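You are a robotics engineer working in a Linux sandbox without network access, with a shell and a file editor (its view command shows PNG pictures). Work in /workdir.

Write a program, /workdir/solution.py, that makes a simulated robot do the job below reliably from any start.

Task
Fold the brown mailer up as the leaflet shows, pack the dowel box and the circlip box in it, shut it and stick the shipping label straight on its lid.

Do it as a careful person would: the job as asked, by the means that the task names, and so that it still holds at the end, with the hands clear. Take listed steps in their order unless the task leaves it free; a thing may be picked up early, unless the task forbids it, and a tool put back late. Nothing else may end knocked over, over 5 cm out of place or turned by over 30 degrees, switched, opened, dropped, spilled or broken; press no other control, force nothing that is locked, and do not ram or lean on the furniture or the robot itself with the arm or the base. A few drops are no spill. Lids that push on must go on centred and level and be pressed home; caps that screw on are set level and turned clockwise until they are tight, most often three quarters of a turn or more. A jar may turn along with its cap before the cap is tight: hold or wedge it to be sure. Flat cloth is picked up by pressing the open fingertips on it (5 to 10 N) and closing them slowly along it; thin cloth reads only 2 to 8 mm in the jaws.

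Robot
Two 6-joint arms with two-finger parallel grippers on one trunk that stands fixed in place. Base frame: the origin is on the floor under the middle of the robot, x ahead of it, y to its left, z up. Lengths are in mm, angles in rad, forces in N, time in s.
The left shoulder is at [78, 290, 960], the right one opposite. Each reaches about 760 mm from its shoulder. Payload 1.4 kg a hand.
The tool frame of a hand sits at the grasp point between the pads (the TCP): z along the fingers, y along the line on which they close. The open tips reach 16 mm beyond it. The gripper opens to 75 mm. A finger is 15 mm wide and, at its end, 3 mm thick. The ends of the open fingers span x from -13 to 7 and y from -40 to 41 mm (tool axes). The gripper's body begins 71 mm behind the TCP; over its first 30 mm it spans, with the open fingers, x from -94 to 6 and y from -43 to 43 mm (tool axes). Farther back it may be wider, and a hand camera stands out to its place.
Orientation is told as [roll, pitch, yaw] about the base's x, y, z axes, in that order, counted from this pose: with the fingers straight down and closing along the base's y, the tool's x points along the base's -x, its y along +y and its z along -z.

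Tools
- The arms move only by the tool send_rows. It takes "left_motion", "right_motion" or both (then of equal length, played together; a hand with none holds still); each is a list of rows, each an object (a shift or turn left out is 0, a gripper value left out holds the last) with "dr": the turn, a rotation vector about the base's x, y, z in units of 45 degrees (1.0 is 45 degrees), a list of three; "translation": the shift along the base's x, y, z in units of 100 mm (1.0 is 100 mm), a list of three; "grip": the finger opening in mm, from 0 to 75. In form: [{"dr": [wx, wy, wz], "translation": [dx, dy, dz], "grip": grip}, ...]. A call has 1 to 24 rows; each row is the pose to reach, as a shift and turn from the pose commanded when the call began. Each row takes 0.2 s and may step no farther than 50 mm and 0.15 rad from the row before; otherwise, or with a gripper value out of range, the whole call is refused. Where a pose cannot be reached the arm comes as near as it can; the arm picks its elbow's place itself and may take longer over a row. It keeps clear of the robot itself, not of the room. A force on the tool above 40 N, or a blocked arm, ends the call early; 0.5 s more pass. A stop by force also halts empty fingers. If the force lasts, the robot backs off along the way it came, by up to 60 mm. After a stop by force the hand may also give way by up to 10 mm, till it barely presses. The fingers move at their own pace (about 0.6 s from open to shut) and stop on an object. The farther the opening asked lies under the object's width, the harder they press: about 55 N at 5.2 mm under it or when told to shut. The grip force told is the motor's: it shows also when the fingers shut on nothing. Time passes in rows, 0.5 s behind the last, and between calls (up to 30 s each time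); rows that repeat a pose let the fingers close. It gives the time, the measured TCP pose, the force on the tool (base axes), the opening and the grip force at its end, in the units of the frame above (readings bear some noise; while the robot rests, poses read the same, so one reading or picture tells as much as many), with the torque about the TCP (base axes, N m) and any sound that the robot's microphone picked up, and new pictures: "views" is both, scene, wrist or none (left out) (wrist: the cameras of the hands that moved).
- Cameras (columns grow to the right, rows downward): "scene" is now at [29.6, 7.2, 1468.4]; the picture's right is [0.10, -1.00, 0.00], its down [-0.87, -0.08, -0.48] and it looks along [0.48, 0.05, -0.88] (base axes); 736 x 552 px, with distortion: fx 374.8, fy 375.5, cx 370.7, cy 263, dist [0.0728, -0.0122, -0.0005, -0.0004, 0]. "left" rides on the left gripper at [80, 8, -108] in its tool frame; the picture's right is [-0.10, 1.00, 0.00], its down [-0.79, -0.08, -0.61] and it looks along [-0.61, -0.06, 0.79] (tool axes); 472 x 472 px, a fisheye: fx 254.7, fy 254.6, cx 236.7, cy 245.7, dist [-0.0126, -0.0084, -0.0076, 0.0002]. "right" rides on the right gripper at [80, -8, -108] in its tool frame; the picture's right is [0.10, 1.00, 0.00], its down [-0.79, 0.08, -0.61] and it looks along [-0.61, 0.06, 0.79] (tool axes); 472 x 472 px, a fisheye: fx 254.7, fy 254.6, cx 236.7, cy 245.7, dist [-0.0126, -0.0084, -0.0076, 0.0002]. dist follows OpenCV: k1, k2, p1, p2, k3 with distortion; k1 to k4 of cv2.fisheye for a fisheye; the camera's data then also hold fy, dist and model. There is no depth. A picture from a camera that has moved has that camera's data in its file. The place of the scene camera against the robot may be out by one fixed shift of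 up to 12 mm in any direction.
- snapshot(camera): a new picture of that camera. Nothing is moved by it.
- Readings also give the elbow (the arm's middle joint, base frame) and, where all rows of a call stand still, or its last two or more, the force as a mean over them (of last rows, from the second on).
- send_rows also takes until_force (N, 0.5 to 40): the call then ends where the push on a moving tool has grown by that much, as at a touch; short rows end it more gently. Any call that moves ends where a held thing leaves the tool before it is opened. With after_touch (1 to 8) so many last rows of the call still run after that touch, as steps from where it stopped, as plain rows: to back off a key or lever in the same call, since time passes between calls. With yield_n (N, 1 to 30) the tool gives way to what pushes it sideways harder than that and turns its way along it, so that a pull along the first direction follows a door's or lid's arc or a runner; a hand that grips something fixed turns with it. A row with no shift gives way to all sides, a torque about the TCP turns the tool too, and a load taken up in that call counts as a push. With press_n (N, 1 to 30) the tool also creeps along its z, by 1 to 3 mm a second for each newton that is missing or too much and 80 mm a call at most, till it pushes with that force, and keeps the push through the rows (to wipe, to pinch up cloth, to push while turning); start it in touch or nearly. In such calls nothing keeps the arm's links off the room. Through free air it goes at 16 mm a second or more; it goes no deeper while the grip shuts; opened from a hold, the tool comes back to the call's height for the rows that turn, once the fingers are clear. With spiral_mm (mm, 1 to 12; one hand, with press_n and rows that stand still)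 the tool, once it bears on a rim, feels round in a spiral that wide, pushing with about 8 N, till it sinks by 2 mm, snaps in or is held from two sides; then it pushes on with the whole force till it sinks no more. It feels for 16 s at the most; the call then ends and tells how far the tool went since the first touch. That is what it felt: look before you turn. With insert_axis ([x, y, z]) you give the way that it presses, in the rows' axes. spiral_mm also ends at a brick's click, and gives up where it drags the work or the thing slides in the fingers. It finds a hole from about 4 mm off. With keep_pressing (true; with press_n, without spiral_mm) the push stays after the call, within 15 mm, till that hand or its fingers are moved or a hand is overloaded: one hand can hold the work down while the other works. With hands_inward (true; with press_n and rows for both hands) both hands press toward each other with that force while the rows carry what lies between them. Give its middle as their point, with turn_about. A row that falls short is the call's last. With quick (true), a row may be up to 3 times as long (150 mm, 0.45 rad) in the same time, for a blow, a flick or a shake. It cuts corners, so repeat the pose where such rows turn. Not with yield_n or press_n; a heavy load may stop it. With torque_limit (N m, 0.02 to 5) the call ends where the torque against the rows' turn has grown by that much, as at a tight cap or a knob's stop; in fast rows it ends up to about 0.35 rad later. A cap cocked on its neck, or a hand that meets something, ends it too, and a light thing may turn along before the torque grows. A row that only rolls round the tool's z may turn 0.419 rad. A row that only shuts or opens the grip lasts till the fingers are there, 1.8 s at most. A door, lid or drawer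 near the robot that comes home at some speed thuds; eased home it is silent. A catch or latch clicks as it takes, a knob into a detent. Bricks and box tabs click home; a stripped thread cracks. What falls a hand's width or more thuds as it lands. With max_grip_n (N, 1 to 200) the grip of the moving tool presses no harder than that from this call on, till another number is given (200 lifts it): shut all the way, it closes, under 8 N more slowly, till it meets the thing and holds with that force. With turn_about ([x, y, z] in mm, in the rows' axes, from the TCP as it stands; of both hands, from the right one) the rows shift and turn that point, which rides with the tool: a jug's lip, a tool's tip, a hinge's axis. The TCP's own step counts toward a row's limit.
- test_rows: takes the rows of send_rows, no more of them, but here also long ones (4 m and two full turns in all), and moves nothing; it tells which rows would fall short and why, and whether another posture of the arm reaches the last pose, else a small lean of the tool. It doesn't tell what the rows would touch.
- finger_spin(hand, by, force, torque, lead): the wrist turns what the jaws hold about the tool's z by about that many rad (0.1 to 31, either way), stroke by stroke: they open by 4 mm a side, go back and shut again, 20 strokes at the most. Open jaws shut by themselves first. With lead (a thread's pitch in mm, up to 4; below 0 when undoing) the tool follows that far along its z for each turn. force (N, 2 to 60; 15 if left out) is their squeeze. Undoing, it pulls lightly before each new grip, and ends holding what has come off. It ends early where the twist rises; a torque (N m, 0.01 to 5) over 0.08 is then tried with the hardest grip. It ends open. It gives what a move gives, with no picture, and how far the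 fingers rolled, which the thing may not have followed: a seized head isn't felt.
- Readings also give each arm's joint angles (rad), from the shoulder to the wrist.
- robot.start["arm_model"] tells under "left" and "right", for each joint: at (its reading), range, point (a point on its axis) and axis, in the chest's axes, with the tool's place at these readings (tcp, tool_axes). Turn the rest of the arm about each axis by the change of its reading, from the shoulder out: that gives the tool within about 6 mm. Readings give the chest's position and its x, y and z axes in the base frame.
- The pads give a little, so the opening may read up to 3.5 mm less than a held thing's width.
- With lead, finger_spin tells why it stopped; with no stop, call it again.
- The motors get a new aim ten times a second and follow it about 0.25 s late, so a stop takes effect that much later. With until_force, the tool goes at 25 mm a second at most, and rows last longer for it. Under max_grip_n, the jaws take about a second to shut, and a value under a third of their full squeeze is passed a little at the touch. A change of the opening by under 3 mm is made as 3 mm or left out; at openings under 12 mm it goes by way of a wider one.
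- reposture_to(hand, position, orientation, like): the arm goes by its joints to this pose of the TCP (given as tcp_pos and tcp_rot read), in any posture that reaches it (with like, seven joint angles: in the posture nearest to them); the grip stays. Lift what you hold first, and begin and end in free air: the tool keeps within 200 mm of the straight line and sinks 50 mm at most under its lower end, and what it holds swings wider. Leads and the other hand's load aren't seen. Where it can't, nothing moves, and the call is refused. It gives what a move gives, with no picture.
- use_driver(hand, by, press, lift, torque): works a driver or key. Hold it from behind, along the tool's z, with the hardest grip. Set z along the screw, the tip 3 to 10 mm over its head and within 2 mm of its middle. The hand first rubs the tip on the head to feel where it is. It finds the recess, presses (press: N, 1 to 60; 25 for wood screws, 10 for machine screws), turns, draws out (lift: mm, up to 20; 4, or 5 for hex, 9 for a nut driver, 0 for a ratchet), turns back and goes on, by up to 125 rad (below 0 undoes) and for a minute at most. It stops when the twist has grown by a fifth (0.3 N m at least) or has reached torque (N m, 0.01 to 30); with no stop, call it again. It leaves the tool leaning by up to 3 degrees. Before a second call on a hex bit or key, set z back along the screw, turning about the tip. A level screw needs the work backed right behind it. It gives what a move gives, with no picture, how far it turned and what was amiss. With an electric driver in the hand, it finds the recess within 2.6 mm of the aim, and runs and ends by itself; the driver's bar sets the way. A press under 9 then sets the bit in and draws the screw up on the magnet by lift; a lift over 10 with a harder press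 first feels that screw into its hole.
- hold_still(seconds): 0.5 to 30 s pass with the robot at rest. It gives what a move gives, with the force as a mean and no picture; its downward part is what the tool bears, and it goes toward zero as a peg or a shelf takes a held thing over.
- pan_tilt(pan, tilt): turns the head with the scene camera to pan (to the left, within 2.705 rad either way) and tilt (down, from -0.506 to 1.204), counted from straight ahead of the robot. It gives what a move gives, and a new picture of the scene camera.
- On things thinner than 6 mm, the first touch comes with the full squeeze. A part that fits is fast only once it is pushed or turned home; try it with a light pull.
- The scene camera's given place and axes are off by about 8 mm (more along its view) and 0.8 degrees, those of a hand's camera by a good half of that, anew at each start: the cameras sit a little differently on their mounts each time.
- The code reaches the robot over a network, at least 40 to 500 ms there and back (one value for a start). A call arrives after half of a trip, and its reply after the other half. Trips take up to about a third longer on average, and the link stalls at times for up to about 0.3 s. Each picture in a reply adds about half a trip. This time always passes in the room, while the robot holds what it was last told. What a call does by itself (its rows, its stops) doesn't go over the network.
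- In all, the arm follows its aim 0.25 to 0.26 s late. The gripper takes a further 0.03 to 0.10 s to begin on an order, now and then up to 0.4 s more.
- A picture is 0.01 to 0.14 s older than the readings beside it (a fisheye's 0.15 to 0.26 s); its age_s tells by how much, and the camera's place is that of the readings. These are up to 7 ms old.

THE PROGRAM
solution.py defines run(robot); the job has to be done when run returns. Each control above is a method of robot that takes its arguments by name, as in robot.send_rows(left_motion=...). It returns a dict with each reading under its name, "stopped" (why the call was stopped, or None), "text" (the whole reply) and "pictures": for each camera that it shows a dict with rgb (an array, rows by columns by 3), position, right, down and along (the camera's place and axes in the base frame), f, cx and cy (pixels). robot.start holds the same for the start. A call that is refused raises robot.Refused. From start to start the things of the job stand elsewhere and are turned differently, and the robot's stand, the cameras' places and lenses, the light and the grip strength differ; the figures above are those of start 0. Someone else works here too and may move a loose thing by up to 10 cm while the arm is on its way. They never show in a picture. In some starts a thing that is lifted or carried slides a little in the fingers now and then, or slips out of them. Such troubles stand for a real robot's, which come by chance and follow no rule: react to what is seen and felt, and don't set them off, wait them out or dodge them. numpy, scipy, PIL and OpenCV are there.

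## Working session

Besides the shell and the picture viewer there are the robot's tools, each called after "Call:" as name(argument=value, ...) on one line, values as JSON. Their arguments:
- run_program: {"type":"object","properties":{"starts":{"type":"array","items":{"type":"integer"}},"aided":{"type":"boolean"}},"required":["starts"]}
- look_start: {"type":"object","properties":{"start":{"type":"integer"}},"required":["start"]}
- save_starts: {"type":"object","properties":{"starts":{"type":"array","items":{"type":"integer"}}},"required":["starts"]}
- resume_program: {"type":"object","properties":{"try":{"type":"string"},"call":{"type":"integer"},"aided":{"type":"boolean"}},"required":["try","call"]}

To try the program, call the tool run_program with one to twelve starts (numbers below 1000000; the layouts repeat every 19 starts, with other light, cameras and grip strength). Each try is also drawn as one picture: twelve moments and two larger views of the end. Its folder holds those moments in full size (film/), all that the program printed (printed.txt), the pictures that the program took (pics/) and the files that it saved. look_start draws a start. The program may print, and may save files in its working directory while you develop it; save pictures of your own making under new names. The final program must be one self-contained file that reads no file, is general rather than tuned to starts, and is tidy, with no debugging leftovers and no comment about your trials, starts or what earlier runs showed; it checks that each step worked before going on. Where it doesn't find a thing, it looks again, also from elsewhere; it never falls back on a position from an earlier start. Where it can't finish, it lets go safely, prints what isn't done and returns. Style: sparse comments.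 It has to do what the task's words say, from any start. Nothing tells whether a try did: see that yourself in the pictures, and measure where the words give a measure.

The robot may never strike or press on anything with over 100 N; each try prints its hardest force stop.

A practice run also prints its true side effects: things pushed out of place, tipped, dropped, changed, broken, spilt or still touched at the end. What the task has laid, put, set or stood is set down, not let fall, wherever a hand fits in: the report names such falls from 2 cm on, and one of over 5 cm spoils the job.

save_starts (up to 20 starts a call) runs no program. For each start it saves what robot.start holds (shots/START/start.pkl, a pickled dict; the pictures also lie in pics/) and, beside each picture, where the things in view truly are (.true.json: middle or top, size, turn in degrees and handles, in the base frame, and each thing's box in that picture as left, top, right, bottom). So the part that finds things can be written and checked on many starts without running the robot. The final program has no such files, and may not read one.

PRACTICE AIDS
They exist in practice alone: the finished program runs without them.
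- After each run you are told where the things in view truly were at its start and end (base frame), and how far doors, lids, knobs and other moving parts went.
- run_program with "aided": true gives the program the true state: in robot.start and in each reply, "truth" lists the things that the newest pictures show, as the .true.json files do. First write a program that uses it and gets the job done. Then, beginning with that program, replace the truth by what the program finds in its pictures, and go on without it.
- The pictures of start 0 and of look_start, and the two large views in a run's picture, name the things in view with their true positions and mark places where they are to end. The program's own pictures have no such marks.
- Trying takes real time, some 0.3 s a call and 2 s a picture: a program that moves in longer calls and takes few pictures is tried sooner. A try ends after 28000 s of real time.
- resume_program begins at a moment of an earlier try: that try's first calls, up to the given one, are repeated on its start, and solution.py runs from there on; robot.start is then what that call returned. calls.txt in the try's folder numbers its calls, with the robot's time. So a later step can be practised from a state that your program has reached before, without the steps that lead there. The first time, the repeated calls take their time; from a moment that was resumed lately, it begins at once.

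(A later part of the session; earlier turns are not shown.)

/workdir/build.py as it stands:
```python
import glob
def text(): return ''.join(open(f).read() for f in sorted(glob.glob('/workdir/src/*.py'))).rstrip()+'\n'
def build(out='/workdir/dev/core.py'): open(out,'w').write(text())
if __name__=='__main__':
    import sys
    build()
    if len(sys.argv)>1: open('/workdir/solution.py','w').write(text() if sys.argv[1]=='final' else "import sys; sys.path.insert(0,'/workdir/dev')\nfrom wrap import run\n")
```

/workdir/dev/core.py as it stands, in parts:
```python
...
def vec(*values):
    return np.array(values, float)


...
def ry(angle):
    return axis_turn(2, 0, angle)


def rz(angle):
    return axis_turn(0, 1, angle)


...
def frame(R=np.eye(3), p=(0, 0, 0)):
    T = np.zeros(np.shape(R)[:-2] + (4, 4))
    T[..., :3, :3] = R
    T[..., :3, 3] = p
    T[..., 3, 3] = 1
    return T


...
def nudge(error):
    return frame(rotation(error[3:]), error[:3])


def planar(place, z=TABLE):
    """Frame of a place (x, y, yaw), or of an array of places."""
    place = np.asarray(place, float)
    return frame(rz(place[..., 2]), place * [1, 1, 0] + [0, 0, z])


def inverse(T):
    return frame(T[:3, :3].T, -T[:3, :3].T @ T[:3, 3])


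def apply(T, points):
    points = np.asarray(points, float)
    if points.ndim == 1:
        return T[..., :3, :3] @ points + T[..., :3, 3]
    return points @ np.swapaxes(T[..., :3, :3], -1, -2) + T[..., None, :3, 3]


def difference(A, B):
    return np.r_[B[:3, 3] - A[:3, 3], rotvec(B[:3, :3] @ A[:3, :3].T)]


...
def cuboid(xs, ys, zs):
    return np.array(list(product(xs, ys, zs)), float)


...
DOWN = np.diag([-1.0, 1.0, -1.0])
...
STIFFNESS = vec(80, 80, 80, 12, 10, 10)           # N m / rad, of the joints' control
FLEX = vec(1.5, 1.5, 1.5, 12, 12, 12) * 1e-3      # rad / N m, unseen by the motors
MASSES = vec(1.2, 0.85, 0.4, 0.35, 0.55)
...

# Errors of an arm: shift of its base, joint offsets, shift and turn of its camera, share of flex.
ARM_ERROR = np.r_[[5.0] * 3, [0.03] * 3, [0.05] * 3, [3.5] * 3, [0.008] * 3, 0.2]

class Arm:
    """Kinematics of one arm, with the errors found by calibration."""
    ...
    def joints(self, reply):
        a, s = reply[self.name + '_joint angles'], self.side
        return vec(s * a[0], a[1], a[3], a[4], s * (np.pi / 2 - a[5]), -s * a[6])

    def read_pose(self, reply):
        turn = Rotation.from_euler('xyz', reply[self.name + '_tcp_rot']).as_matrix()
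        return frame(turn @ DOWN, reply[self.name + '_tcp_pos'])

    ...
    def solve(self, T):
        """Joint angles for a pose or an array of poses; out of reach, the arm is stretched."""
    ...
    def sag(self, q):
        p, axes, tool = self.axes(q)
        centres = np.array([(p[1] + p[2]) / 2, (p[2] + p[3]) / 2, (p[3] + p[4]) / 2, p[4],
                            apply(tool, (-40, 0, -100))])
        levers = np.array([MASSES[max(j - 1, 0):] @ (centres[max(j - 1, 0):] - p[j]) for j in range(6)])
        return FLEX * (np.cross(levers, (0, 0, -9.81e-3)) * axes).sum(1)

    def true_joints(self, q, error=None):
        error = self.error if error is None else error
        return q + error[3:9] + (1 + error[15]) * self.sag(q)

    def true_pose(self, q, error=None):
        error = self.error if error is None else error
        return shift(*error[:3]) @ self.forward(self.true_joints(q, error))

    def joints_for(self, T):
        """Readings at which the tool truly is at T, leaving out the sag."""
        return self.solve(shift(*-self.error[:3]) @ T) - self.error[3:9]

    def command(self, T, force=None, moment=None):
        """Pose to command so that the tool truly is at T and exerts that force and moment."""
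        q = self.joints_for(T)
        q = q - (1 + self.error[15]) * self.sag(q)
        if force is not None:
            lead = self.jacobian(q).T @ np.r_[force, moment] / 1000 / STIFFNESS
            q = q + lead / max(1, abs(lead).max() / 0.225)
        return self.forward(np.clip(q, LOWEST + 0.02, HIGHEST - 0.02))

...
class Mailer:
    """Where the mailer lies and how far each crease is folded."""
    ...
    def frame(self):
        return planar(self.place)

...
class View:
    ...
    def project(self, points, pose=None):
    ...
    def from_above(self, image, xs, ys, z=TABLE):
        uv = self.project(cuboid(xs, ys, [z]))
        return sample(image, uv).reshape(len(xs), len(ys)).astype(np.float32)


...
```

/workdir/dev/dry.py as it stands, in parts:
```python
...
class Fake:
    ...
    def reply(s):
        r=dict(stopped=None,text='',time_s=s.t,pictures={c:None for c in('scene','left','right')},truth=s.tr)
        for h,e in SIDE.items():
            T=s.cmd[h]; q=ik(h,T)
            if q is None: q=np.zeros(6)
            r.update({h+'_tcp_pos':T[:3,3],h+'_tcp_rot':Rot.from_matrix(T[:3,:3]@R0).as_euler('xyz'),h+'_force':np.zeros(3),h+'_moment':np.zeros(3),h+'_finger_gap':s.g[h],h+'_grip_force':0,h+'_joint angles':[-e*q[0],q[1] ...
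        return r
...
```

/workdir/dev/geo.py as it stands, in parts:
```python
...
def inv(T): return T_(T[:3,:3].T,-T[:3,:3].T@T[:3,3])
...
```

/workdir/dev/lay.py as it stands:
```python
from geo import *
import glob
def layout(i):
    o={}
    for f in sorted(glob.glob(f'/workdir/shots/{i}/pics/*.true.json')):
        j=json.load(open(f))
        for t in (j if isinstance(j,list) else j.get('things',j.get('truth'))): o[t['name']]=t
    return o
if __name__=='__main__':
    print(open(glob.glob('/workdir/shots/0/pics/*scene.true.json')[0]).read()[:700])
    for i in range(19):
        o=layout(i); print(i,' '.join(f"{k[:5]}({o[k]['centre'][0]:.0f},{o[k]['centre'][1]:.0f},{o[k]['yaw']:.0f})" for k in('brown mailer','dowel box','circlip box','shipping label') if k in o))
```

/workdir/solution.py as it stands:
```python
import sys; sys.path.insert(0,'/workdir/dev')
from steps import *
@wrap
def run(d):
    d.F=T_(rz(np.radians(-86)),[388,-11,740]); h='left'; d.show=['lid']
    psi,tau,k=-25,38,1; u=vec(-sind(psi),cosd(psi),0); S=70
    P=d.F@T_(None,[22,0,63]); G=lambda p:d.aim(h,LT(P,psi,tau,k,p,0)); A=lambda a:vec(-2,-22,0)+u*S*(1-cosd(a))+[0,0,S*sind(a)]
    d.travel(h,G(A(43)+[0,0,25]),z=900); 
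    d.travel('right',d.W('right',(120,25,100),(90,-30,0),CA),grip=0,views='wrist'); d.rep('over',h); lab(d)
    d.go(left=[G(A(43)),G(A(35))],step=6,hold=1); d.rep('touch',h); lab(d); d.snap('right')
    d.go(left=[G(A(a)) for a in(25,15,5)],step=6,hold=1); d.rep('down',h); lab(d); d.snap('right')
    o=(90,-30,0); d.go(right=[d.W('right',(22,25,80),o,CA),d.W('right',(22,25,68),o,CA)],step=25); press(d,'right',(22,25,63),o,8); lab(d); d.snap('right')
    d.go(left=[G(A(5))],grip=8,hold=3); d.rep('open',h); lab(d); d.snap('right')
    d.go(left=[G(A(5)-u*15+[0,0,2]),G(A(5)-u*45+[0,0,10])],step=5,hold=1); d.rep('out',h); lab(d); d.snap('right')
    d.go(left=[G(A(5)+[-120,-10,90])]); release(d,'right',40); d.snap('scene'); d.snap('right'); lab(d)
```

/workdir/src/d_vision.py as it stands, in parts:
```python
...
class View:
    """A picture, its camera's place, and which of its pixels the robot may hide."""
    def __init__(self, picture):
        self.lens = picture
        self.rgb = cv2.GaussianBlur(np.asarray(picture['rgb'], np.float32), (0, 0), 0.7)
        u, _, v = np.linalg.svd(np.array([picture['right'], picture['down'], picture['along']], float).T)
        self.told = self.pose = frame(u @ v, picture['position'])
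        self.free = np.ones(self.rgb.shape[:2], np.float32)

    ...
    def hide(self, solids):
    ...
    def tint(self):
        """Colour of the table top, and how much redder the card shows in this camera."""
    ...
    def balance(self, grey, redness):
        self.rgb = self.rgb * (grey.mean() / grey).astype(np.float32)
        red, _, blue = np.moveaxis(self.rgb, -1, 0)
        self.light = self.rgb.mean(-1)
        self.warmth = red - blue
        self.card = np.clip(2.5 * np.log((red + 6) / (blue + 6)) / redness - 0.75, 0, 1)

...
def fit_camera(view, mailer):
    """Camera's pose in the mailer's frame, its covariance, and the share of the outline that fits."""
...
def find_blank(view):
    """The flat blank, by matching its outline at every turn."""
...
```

View /workdir/v/a.png

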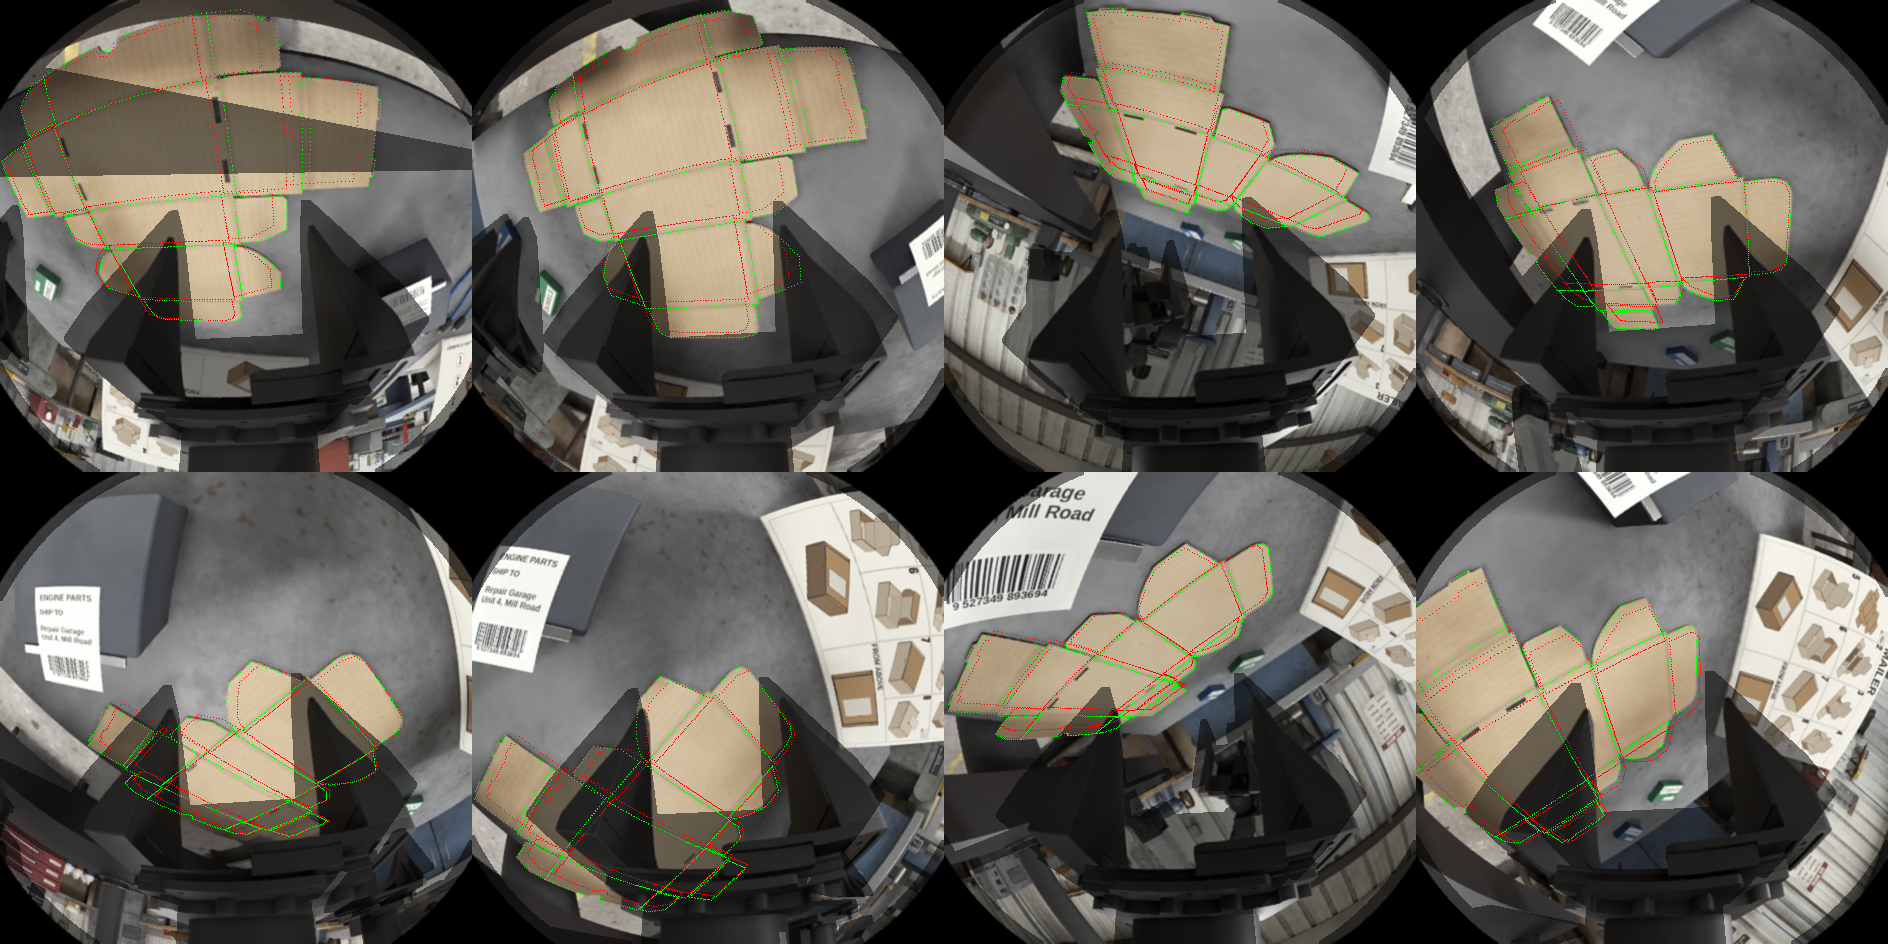

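```bash
cd /workdir && cat > src/e_sight.py <<'E'
# ---------------------------------------------------------------- calibration

SCENE_ERROR = vec(9, 9, 11, 0.012, 0.012, 0.012)
POSTURE_SCATTER = vec(0.7, 0.7, 0.7, 0.004, 0.004, 0.004)


class Sight:
    """Turns pictures into calibrated views, and learns the errors of arms and cameras from the flat blank."""

    def __init__(self, arms):
        self.arms = arms
        self.scene_error = np.zeros(6)
        self.tints = {}
        self.places = []
        self.sightings = []

    def camera_pose(self, arm, q, mount, error=None):
        if arm is None:
            return mount @ nudge(self.scene_error if error is None else error)
        error = arm.error if error is None else error
        return arm.true_pose(q, error) @ mount @ nudge(error[9:15])

    def view(self, reply, arm=None):
        name = arm.name if arm else 'scene'
        view = View(reply['pictures'][name])
        view.mounting = ((arm, arm.joints(reply), inverse(arm.read_pose(reply)) @ view.pose) if arm
                         else (None, None, view.pose))
        view.pose = self.camera_pose(*view.mounting)
        solids = [cuboid((x, x + 80), (y, y + 95), (877, 893))
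                  for x in (-80, 0, 80) for y in range(-380, 380, 95)]
        for other in self.arms:
            solids += other.solids(other.true_joints(other.joints(reply)), reply[other.name + '_finger_gap'])
        view.hide(solids)
        if name not in self.tints:
            self.tints[name] = view.tint()
        view.balance(*self.tints[name])
        return view

    def learn(self, views, blank):
        """Adds views of the blank at one place; gives the blank as then seen."""
        self.places.append(blank.place)
        for view in views:
            pose, covariance, share = fit_camera(view, blank)
            if share > 0.6:
                scatter = POSTURE_SCATTER * (1 if view.mounting[0] else 0.2)
                weight = np.linalg.inv(np.linalg.cholesky(covariance + np.diag(scatter ** 2)))
                self.sightings.append((view.mounting, len(self.places) - 1, pose, weight))
        self.adjust()
        for view in views:
            view.pose = self.camera_pose(*view.mounting)
        return Mailer(self.places[-1])

    def adjust(self):
        spread = np.r_[SCENE_ERROR, ARM_ERROR, ARM_ERROR]
        cuts = np.cumsum([len(SCENE_ERROR), len(ARM_ERROR), len(ARM_ERROR)])

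        def misfit(values):
            scene, *errors, places = np.split(values, cuts)
            parts = [values[:len(spread)] / spread]
            for mounting, place, pose, weight in self.sightings:
                error = errors[self.arms.index(mounting[0])] if mounting[0] else scene
                gap = inverse(self.camera_pose(*mounting, error)) @ planar(places.reshape(-1, 3)[place]) @ pose
                off = weight @ difference(np.eye(4), gap)
                parts.append(off / (1 + off @ off / 30) ** 0.25)
            return np.concatenate(parts)

        start = np.concatenate([self.scene_error, *[arm.error for arm in self.arms], *self.places])
        scale = np.r_[spread, [10, 10, 1] * len(self.places)]
        self.scene_error, *errors, places = np.split(least_squares(misfit, start, x_scale=scale, max_nfev=15).x, cuts)
        for arm, error in zip(self.arms, errors):
            arm.error = error
        self.places = list(places.reshape(-1, 3))

    def count(self, arm):
        return sum(mounting[0] is arm for mounting, *_ in self.sightings)


E
sed -i 's/self.told = self.pose = frame/self.pose = frame/' src/d_vision.py
python build.py; cat > /tmp/t3.py <<'E'
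import sys,pickle,time; sys.path.insert(0,'/workdir/dev')
from core import *
from lay import layout
np.set_printoptions(precision=1,suppress=True,linewidth=200)
for i in(0,1,3,6,7,10):
  log=pickle.load(open(f'/workdir/runs/082_start{i}/log.pkl','rb')); o=layout(i)['brown mailer']; res=[]
  for use in((1,3,4,6,7),range(1,9)):
    arms=[Arm(1),Arm(-1)]; S=Sight(arms); t=time.time()
    v=S.view(log[0]['r']); m=find_blank(v); m=S.learn([v]+[S.view(log[k]['r'],a) for k in use for a in arms],m)
    print(i,m.place-[*o['centre'][:2],o['yaw']],[S.count(a) for a in arms],round(time.time()-t,1),'scene',S.scene_error*[1,1,1,57,57,57])
    for a in arms:
        out=''
        for k in range(1,9):
            v=S.view(log[k]['r'],a); P,C,sh=fit_camera(v,m); T=a.true_pose(v.mounting[1]); T2=m.frame@P@inverse(v.pose)@T
            out+=f' {np.linalg.norm(T2[:3,3]-T[:3,3]):.1f}'
        print('   ',a.name[0],out,'|',a.error*np.r_[[1]*3,[57]*6,[1]*3,[57]*3,1])
    res.append(([a for a in arms],m))
  W=[(planar((360,0,-90))@frame(rz(90+y*s)@ry(p)@DOWN,(X*s,Y,z)),s) for X,Y,z,y,p in((52,-114,16,90,16),(215,8,16,0,16),(124,84,30,90,-30),(85,20,40,0,-46),(62,54,120,90,-55)) for s in(1,-1)]
  d=[]
  for T,s in W:
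    k=0 if s>0 else 1; q=res[1][0][k].joints_for(T); d.append(apply(res[1][1].frame@inverse(res[0][1].frame)@res[0][0][k].true_pose(q),(0,0,16))-apply(res[1][0][k].true_pose(q),(0,0,16)))
  print('   5 vs 8 at work poses',np.linalg.norm(d,axis=1))
E
python /tmp/t3.py
```

```text
0 [4.4 5.2 0.6] [4, 5] 4.7 scene [-1.5  0.4  9.1 -0.2  0.1  0.5]
    r  1.1 1.1 0.8 1.1 4.4 3.4 0.8 2.2 | [ 0.3  2.6  0.4  1.9 -0.7 -0.2 -2.  -3.4 -0.7 -1.9  1.6 -6.  -0.6  0.2  0.3 -0. ]
    l  0.3 1.5 0.8 0.8 2.3 1.5 0.5 0.5 | [-1.  -3.   0.4  0.3 -0.8  0.1 -1.6  1.4 -5.2 -0.2  1.7  1.2 -0.2 -0.1  0.1  0. ]
0 [4.4 4.6 0.5] [7, 8] 6.9 scene [-1.2  0.4  9.1 -0.2  0.1  0.5]
    r  1.4 1.0 1.1 1.1 4.0 3.4 0.2 1.5 | [ 0.7  2.8  0.4  1.8 -0.8 -0.1 -2.  -3.4 -0.6 -1.7  1.3 -5.9 -0.6  0.2  0.3  0. ]
    l  0.4 1.3 0.7 1.3 1.7 1.7 0.3 0.6 | [-1.5 -3.2 -0.1  0.2 -0.8 -0.  -1.5  1.5 -5.1 -0.2  1.6  1.4 -0.3 -0.1  0.1  0. ]
   5 vs 8 at work poses [0.8 0.6 0.3 0.3 0.2 0.3 0.5 0.5 0.3 0.4]
1 [-7.3  0.   0.3] [5, 5] 5.2 scene [-5.1 15.6 -7.9 -0.9  0.3  0.4]
    r  3.4 4.0 1.4 2.0 2.5 6.4 1.2 3.4 | [ 4.9 -2.3 -5.8  0.1 -0.9 -0.6  3.4 -0.3 -0.9 -1.2  1.   2.  -0.2  0.1  0.2 -0. ]
    l  1.2 4.5 1.0 1.5 0.6 4.9 1.4 2.5 | [ 0.1  0.7 -2.9  0.2 -1.   0.3  1.2 -0.  -0.  -1.5 -1.6 -1.7 -0.1  0.4  0.4 -0.1]
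1 [-6.1  0.4  0.5] [8, 8] 6.6 scene [-4.5 14.8 -7.2 -0.9  0.3  0.2]
    r  3.5 2.8 1.8 3.2 1.2 6.2 0.7 1.6 | [ 4.  -1.4 -5.4 -0.  -0.4 -1.   3.3 -0.2 -0.6 -1.7  1.3  1.9 -0.2  0.2  0.2 -0. ]
    l  1.9 3.1 1.0 2.1 0.8 4.4 2.1 1.5 | [ 0.8  0.  -2.7  0.3 -0.9  0.4  1.  -0.1  0.1 -2.3 -1.8 -1.8 -0.1  0.4  0.4 -0. ]
   5 vs 8 at work poses [2.5 0.8 2.2 1.  1.4 0.9 1.3 0.8 1.  0.7]
3 [ 1.5  2.6 -0.3] [5, 4] 4.7 scene [ 3.  10.3  3.1 -0.1  0.7  0.1]
    r  1.5 3.1 1.4 1.7 2.1 6.7 0.5 3.6 | [ 3.1 -0.5  0.2  0.3 -1.2  0.5 -0.3 -1.2 -2.8  3.5 -2.  -1.  -0.5  0.2  0.1 -0. ]
    l  1.6 2.9 1.4 0.5 2.6 29.7 1.1 2.1 | [-0.6  1.5  0.1 -0.2 -0.9  0.4 -1.5  0.4 -1.8  3.1 -0.3  0.4  0.2  0.3  0.2 -0. ]
3 [ 1.8  2.1 -0.3] [8, 7] 7.4 scene [ 3.7 10.1  3.3 -0.1  0.7 -0. ]
    r  2.0 2.3 1.5 1.6 2.0 5.8 1.0 2.1 | [ 2.7  1.2 -1.   0.1 -1.1  0.3 -0.1 -1.2 -2.5  3.7 -1.2 -2.2 -0.5  0.1  0.  -0. ]
    l  2.3 1.5 1.4 1.3 1.9 38.1 1.5 1.2 | [-0.2 -0.   0.6 -0.  -0.8  0.5 -1.7  0.3 -1.9  2.7  0.1  0.7  0.2  0.3  0.1  0. ]
   5 vs 8 at work poses [2.1 1.  1.5 0.8 1.5 1.  1.7 0.9 1.7 1. ]
6 [ 1.6 -0.1 -0.2] [5, 5] 5.2 scene [-8.7 -0.8 16.6  0.2 -0.4 -0.3]
    r  1.8 3.1 1.4 0.8 3.4 0.7 1.6 1.7 | [-2.4 -1.1 -1.  -0.4 -0.9 -0.3 -0.7 -0.1 -1.  -0.7 -1.4 -8.6 -0.6 -0.   0.1  0.1]
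    l  0.6 1.5 0.7 0.6 3.9 1.7 0.5 1.4 | [ 0.6 -1.6 -0.5 -0.4 -0.9  0.6 -1.9  1.5  1.4 -2.2 -7.4  4.5 -0.2  0.3  0.3  0.1]
6 [ 1.3 -1.3 -0.2] [8, 8] 7.9 scene [-8.  -0.6 16.5  0.2 -0.4 -0.3]
    r  1.4 2.0 1.9 1.5 2.9 0.9 1.1 1.2 | [-2.  -1.  -1.4 -0.4 -0.9 -0.2 -0.7 -0.1 -0.9 -0.4 -1.3 -9.3 -0.7 -0.   0.1  0.1]
    l  0.4 0.8 0.9 0.5 3.6 2.1 0.8 0.9 | [ 0.2 -1.4  0.7 -0.7 -0.8  0.7 -2.2  1.6  1.6 -2.2 -8.3  5.  -0.4  0.3  0.3  0.1]
   5 vs 8 at work poses [0.9 1.  1.1 0.3 1.2 0.8 1.  1.4 1.2 1. ]
7 [-4.   2.   0.3] [5, 5] 5.2 scene [-5.4  8.5 -7.4 -0.3 -0.6  0.2]
    r  0.4 4.6 1.2 0.9 1.4 1.2 0.9 1.5 | [ 1.3 -2.2 -2.8 -0.6 -0.8 -0.4  1.7  1.2 -4.   3.9 -3.1 -2.1 -0.2  0.1  0.  -0. ]
    l  1.0 2.1 1.0 0.6 1.0 2.8 0.8 1.0 | [ 1.7  0.5 -2.8  0.3 -1.4  0.8  0.5  0.4  1.1 -2.2 -3.7 -1.7 -0.9  0.3  0.3 -0. ]
7 [-4.8  1.9  0.3] [8, 8] 6.4 scene [-5.5  9.  -7.8 -0.3 -0.5  0.2]
    r  1.3 3.1 1.0 0.4 0.9 1.0 1.5 0.9 | [ 1.6 -1.5 -3.3 -0.6 -0.9 -0.2  1.6  1.3 -4.1  4.8 -2.2 -2.7 -0.1  0.  -0.1 -0. ]
    l  0.8 1.4 0.8 1.0 0.8 3.5 0.6 1.0 | [ 1.7 -0.2 -2.4  0.3 -1.3  0.9  0.3  0.4  1.1 -2.5 -3.5 -2.2 -0.9  0.3  0.3 -0. ]
   5 vs 8 at work poses [0.9 0.6 1.1 0.6 1.  0.7 0.8 0.2 0.9 0.8]
10 [-3.   3.3  0.2] [5, 5] 5.1 scene [-4.6 10.2 -3.5 -0.6 -0.8 -0.5]
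    r  0.8 1.8 1.2 1.2 2.2 2.0 0.7 2.1 | [-3.6 -0.2 -1.7  0.8 -1.3  0.4 -1.6  0.6  1.1  1.9 -0.7  9.5 -0.3  0.2 -0.   0.1]
    l  3.4 2.6 2.1 3.2 4.4 3.8 1.8 2.7 | [ 6.7 -1.2 -3.4  0.4 -0.9  0.6  2.7  1.7 -1.6  5.4  4.7  1.4 -0.5  0.3  0.  -0. ]
10 [-2.6  3.3  0.3] [8, 8] 7.2 scene [-4.4 10.2 -3.3 -0.6 -0.8 -0.7]
    r  0.9 1.5 1.2 1.4 1.2 1.9 0.4 1.5 | [-4.3 -0.2 -1.1  0.8 -0.9 -0.  -1.4  0.6  1.4  1.6 -1.  10.  -0.4  0.2  0.   0.1]
    l  3.6 1.6 2.3 3.4 4.0 3.7 2.1 2.0 | [ 7.4 -1.2 -3.8  0.3 -1.1  0.8  2.6  1.7 -1.3  4.7  4.8  1.  -0.5  0.4  0.1  0. ]
   5 vs 8 at work poses [0.9 0.3 1.3 1.1 0.9 1.1 0.6 0.7 0.6 1.1]
```

```bash
cd /workdir && cat > /tmp/t4.py <<'E'
import sys,pickle,time; sys.path.insert(0,'/workdir/dev')
import core
from core import *
np.set_printoptions(precision=2,suppress=True,linewidth=200)
D=[]
for i in(0,1,3,6,7,10):
    log=pickle.load(open(f'/workdir/runs/082_start{i}/log.pkl','rb')); arms=[Arm(1),Arm(-1)]; S=Sight(arms)
    v=S.view(log[0]['r']); m=find_blank(v); vs=[v]+[S.view(log[k]['r'],a) for k in range(1,9) for a in arms]; m=S.learn(vs,m); S.sightings=[]; S.places=[]; m=S.learn(vs,m)
    for (a,q,mount),_,P,W in S.sightings:
        if a is None: continue
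        k=[k for k in range(1,9) if abs(a.joints(log[k]['r'])-q).max()<1e-9][0]
        gap=inverse(S.camera_pose(a,q,mount))@m.frame@P; e=difference(np.eye(4),gap)
        J=np.array([difference(np.eye(4),inverse(S.camera_pose(a,q,mount))@S.camera_pose(a,q,mount,a.error+d*1e-5))/1e-5 for d in np.eye(16)]).T
        D.append(dict(i=i,a=a.side,k=k,q=q,e=e,J=J,W=W,err=a.error,sag=a.sag(q),dq=q-a.joints(log[k-1]['r']),tr=a.solve(log[k]['cmd'][a.name])-q))
pickle.dump(D,open('/tmp/D.pkl','wb'))
E
python /tmp/t4.py; cat > /tmp/t5.py <<'E'
import pickle,numpy as np,sys; sys.path.insert(0,'/workdir/dev')
from core import *
np.set_printoptions(precision=2,suppress=True,linewidth=200)
D=pickle.load(open('/tmp/D.pkl','rb')); G=sorted({(d['i'],d['a']) for d in D}); print(len(D))
def fit(name,feat,sig):
    n=len(sig); A=[];b=[]; sp=np.r_[[8]*3,[.02]*3,[.04]*3,[5]*3,[.008]*3,.2]
    for d in D:
        row=np.zeros((6,16*len(G)+n)); g=G.index((d['i'],d['a'])); row[:,16*g:16*g+16]=d['J']; row[:,16*len(G):]=d['J'][:,3:9]@feat(d)
        A.append(d['W']@row); b.append(d['W']@(d['e']+d['J']@d['err']))
    A=np.vstack(A); b=np.concatenate(b); P=np.diag(1/np.r_[np.tile(sp,len(G)),sig]); x=np.linalg.lstsq(np.vstack([A,P]),np.r_[b,np.zeros(len(P))],rcond=None)[0]
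    C=np.linalg.inv(A.T@A+P@P); print(name,'chi2',round(((A@x-b)**2).sum()),'prior',round(((P@x)**2).sum()),x[16*len(G):],np.sqrt(np.diag(C))[16*len(G):]); return x,(A@x-b).reshape(-1,6)
fit('none',lambda d:np.zeros((6,0)),[])
x,r=fit('flex',lambda d:np.diag(d['sag']),[1]*6); print(x[:-6].reshape(-1,16).std(0)*np.r_[[1]*3,[57]*6,[1]*3,[57]*3,1],x[:-6].reshape(-1,16).mean(0)*np.r_[[1]*3,[57]*6,[1]*3,[57]*3,1],r.std(0))
fit('backlash',lambda d:np.c_[np.diag(d['sag']),np.diag(np.sign(d['dq'])/57)],[1]*12)
fit('lag',lambda d:np.c_[np.diag(d['sag']),np.diag(d['dq']/57)],[1]*12)
fit('sign',lambda d:np.c_[np.diag(d['sag']),np.diag(np.tanh(d['sag']*2000)/57)],[1]*12)
fit('scale',lambda d:np.c_[np.diag(d['sag']),np.diag((d['q']-np.array([0,.8,1.4,.5,0,0]))/57)],[1]*12)
print(np.degrees([d['sag'] for d in D[:16:2]])); print('track',np.degrees([d['tr'] for d in D]).mean(0),np.degrees([d['tr'] for d in D]).std(0))
print(np.degrees([np.mean([d['tr'][j]*np.sign(d['dq'][j]) for d in D]) for j in range(6)]))
E
python /tmp/t5.py
```

```text
94
none chi2 274 prior 82 [] []
flex chi2 267 prior 76 [-0.   -0.43  0.25  0.22  0.08  0.03] [1.   0.21 0.72 0.2  0.34 0.99]
[3.05 1.52 2.16 0.6  0.2  0.51 1.8  1.36 1.95 2.87 3.18 4.92 0.29 0.16 0.1  0.05] [-0.06 -0.42 -0.8   0.16 -0.44 -0.14 -0.07  0.21 -1.04  0.58 -1.29  0.23 -0.38  0.18  0.18  0.  ] [0.75 0.79 0.86 0.54 0.58 0.51]
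backlash chi2 223 prior 77 [ 0.   -0.22 -0.05  0.16  0.09  0.06 -0.12 -0.    0.08 -0.01 -0.05 -0.05] [1.   0.24 0.72 0.21 0.55 0.99 0.02 0.03 0.04 0.03 0.06 0.04]
lag chi2 242 prior 77 [ 0.   -0.43  0.24  0.06  0.81  0.09 -0.14 -0.09 -0.04 -0.18  0.09  0.02] [1.   0.24 0.73 0.23 0.53 0.99 0.06 0.12 0.1  0.11 0.07 0.05]
sign chi2 262 prior 75 [ 0.   -0.14  0.15 -0.07 -0.58 -0.    0.   -0.68 -0.11  0.09  0.1  -0.06] [1.   0.26 0.83 0.35 0.58 1.   1.   0.4  0.4  0.06 0.07 0.18]
scale chi2 257 prior 78 [-0.   -0.3  -0.31  0.57  0.03 -0.03 -0.31  0.09  0.21  0.32 -0.1  -0.  ] [1.   0.42 0.76 0.51 0.97 0.99 0.14 0.32 0.17 0.33 0.22 0.04]
[[ 0.    0.46  0.33  0.05 -0.02  0.  ]
 [ 0.    0.72  0.33 -0.17 -0.08  0.  ]
 [ 0.    0.46  0.3  -0.09 -0.17  0.01]
 [ 0.    0.73  0.35 -0.12 -0.03  0.  ]
 [ 0.    0.7   0.34 -0.05  0.    0.  ]
 [ 0.    0.49  0.34  0.35 -0.08  0.01]
 [ 0.    0.37  0.33  0.24  0.16  0.01]
 [ 0.    0.35  0.36  0.38 -0.09  0.01]]
track [ 0.    0.16 -0.18  0.12  0.   -0.  ] [0.25 0.41 0.46 0.39 0.32 0.35]
[0.2  0.2  0.13 0.1  0.26 0.28]
```

```bash
cd /workdir && python - <<'E'
s=open('src/b_arm.py').read()
s=s.replace("FLEX = vec(1.5, 1.5, 1.5, 12, 12, 12)","FLEX = vec(1.0, 1.0, 1.5, 13, 13, 13)")
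s=s.replace("""# Errors of an arm: shift of its base, joint offsets, shift and turn of its camera, share of flex.
ARM_ERROR = np.r_[[5.0] * 3, [0.03] * 3, [0.05] * 3, [3.5] * 3, [0.008] * 3, 0.2]""","""# Errors of an arm: shift of its base, joint offsets, shift and turn of its camera.
ARM_ERROR = np.repeat([4, 0.015, 0.045, 5, 0.008], 3)""")
s=s.replace("(1 + error[15]) * self.sag(q)","self.sag(q)").replace("(1 + self.error[15]) * self.sag(q)","self.sag(q)")
open('src/b_arm.py','w').write(s)
E
python build.py; cat > /tmp/t6.py <<'E'
import sys,pickle,time; sys.path.insert(0,'/workdir/dev')
from core import *
from lay import layout
rows=[];top=[]
for i in(0,1,3,6,7,10):
    log=pickle.load(open(f'/workdir/runs/082_start{i}/log.pkl','rb')); S=Sight([Arm(1),Arm(-1)]); v=S.view(log[0]['r']); o=layout(i); ims=[]
    for k in('dowel box','circlip box','shipping label'):
        u=v.project(vec(*o[k]['centre'])).round().astype(int); ims.append(cv2.resize(v.rgb[u[1]-45:u[1]+45,u[0]-45:u[0]+45,::-1].clip(0,255).astype(np.uint8),None,fx=3,fy=3,interpolation=cv2.INTER_CUBIC))
    rows.append(np.vstack(ims))
    xs,ys=np.arange(900,150,-4),np.arange(500,-580,-4)
    w=v.from_above(np.log((v.rgb[...,0]+6)/(v.rgb[...,2]+6)),xs,ys); top.append(np.clip(128+w*700,0,255).astype(np.uint8))
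cv2.imwrite('/workdir/v/a.png',np.vstack([np.hstack(rows),np.dstack([np.hstack(top)]*3)]))
E
python /tmp/t6.py
```

```text
(no output)
```

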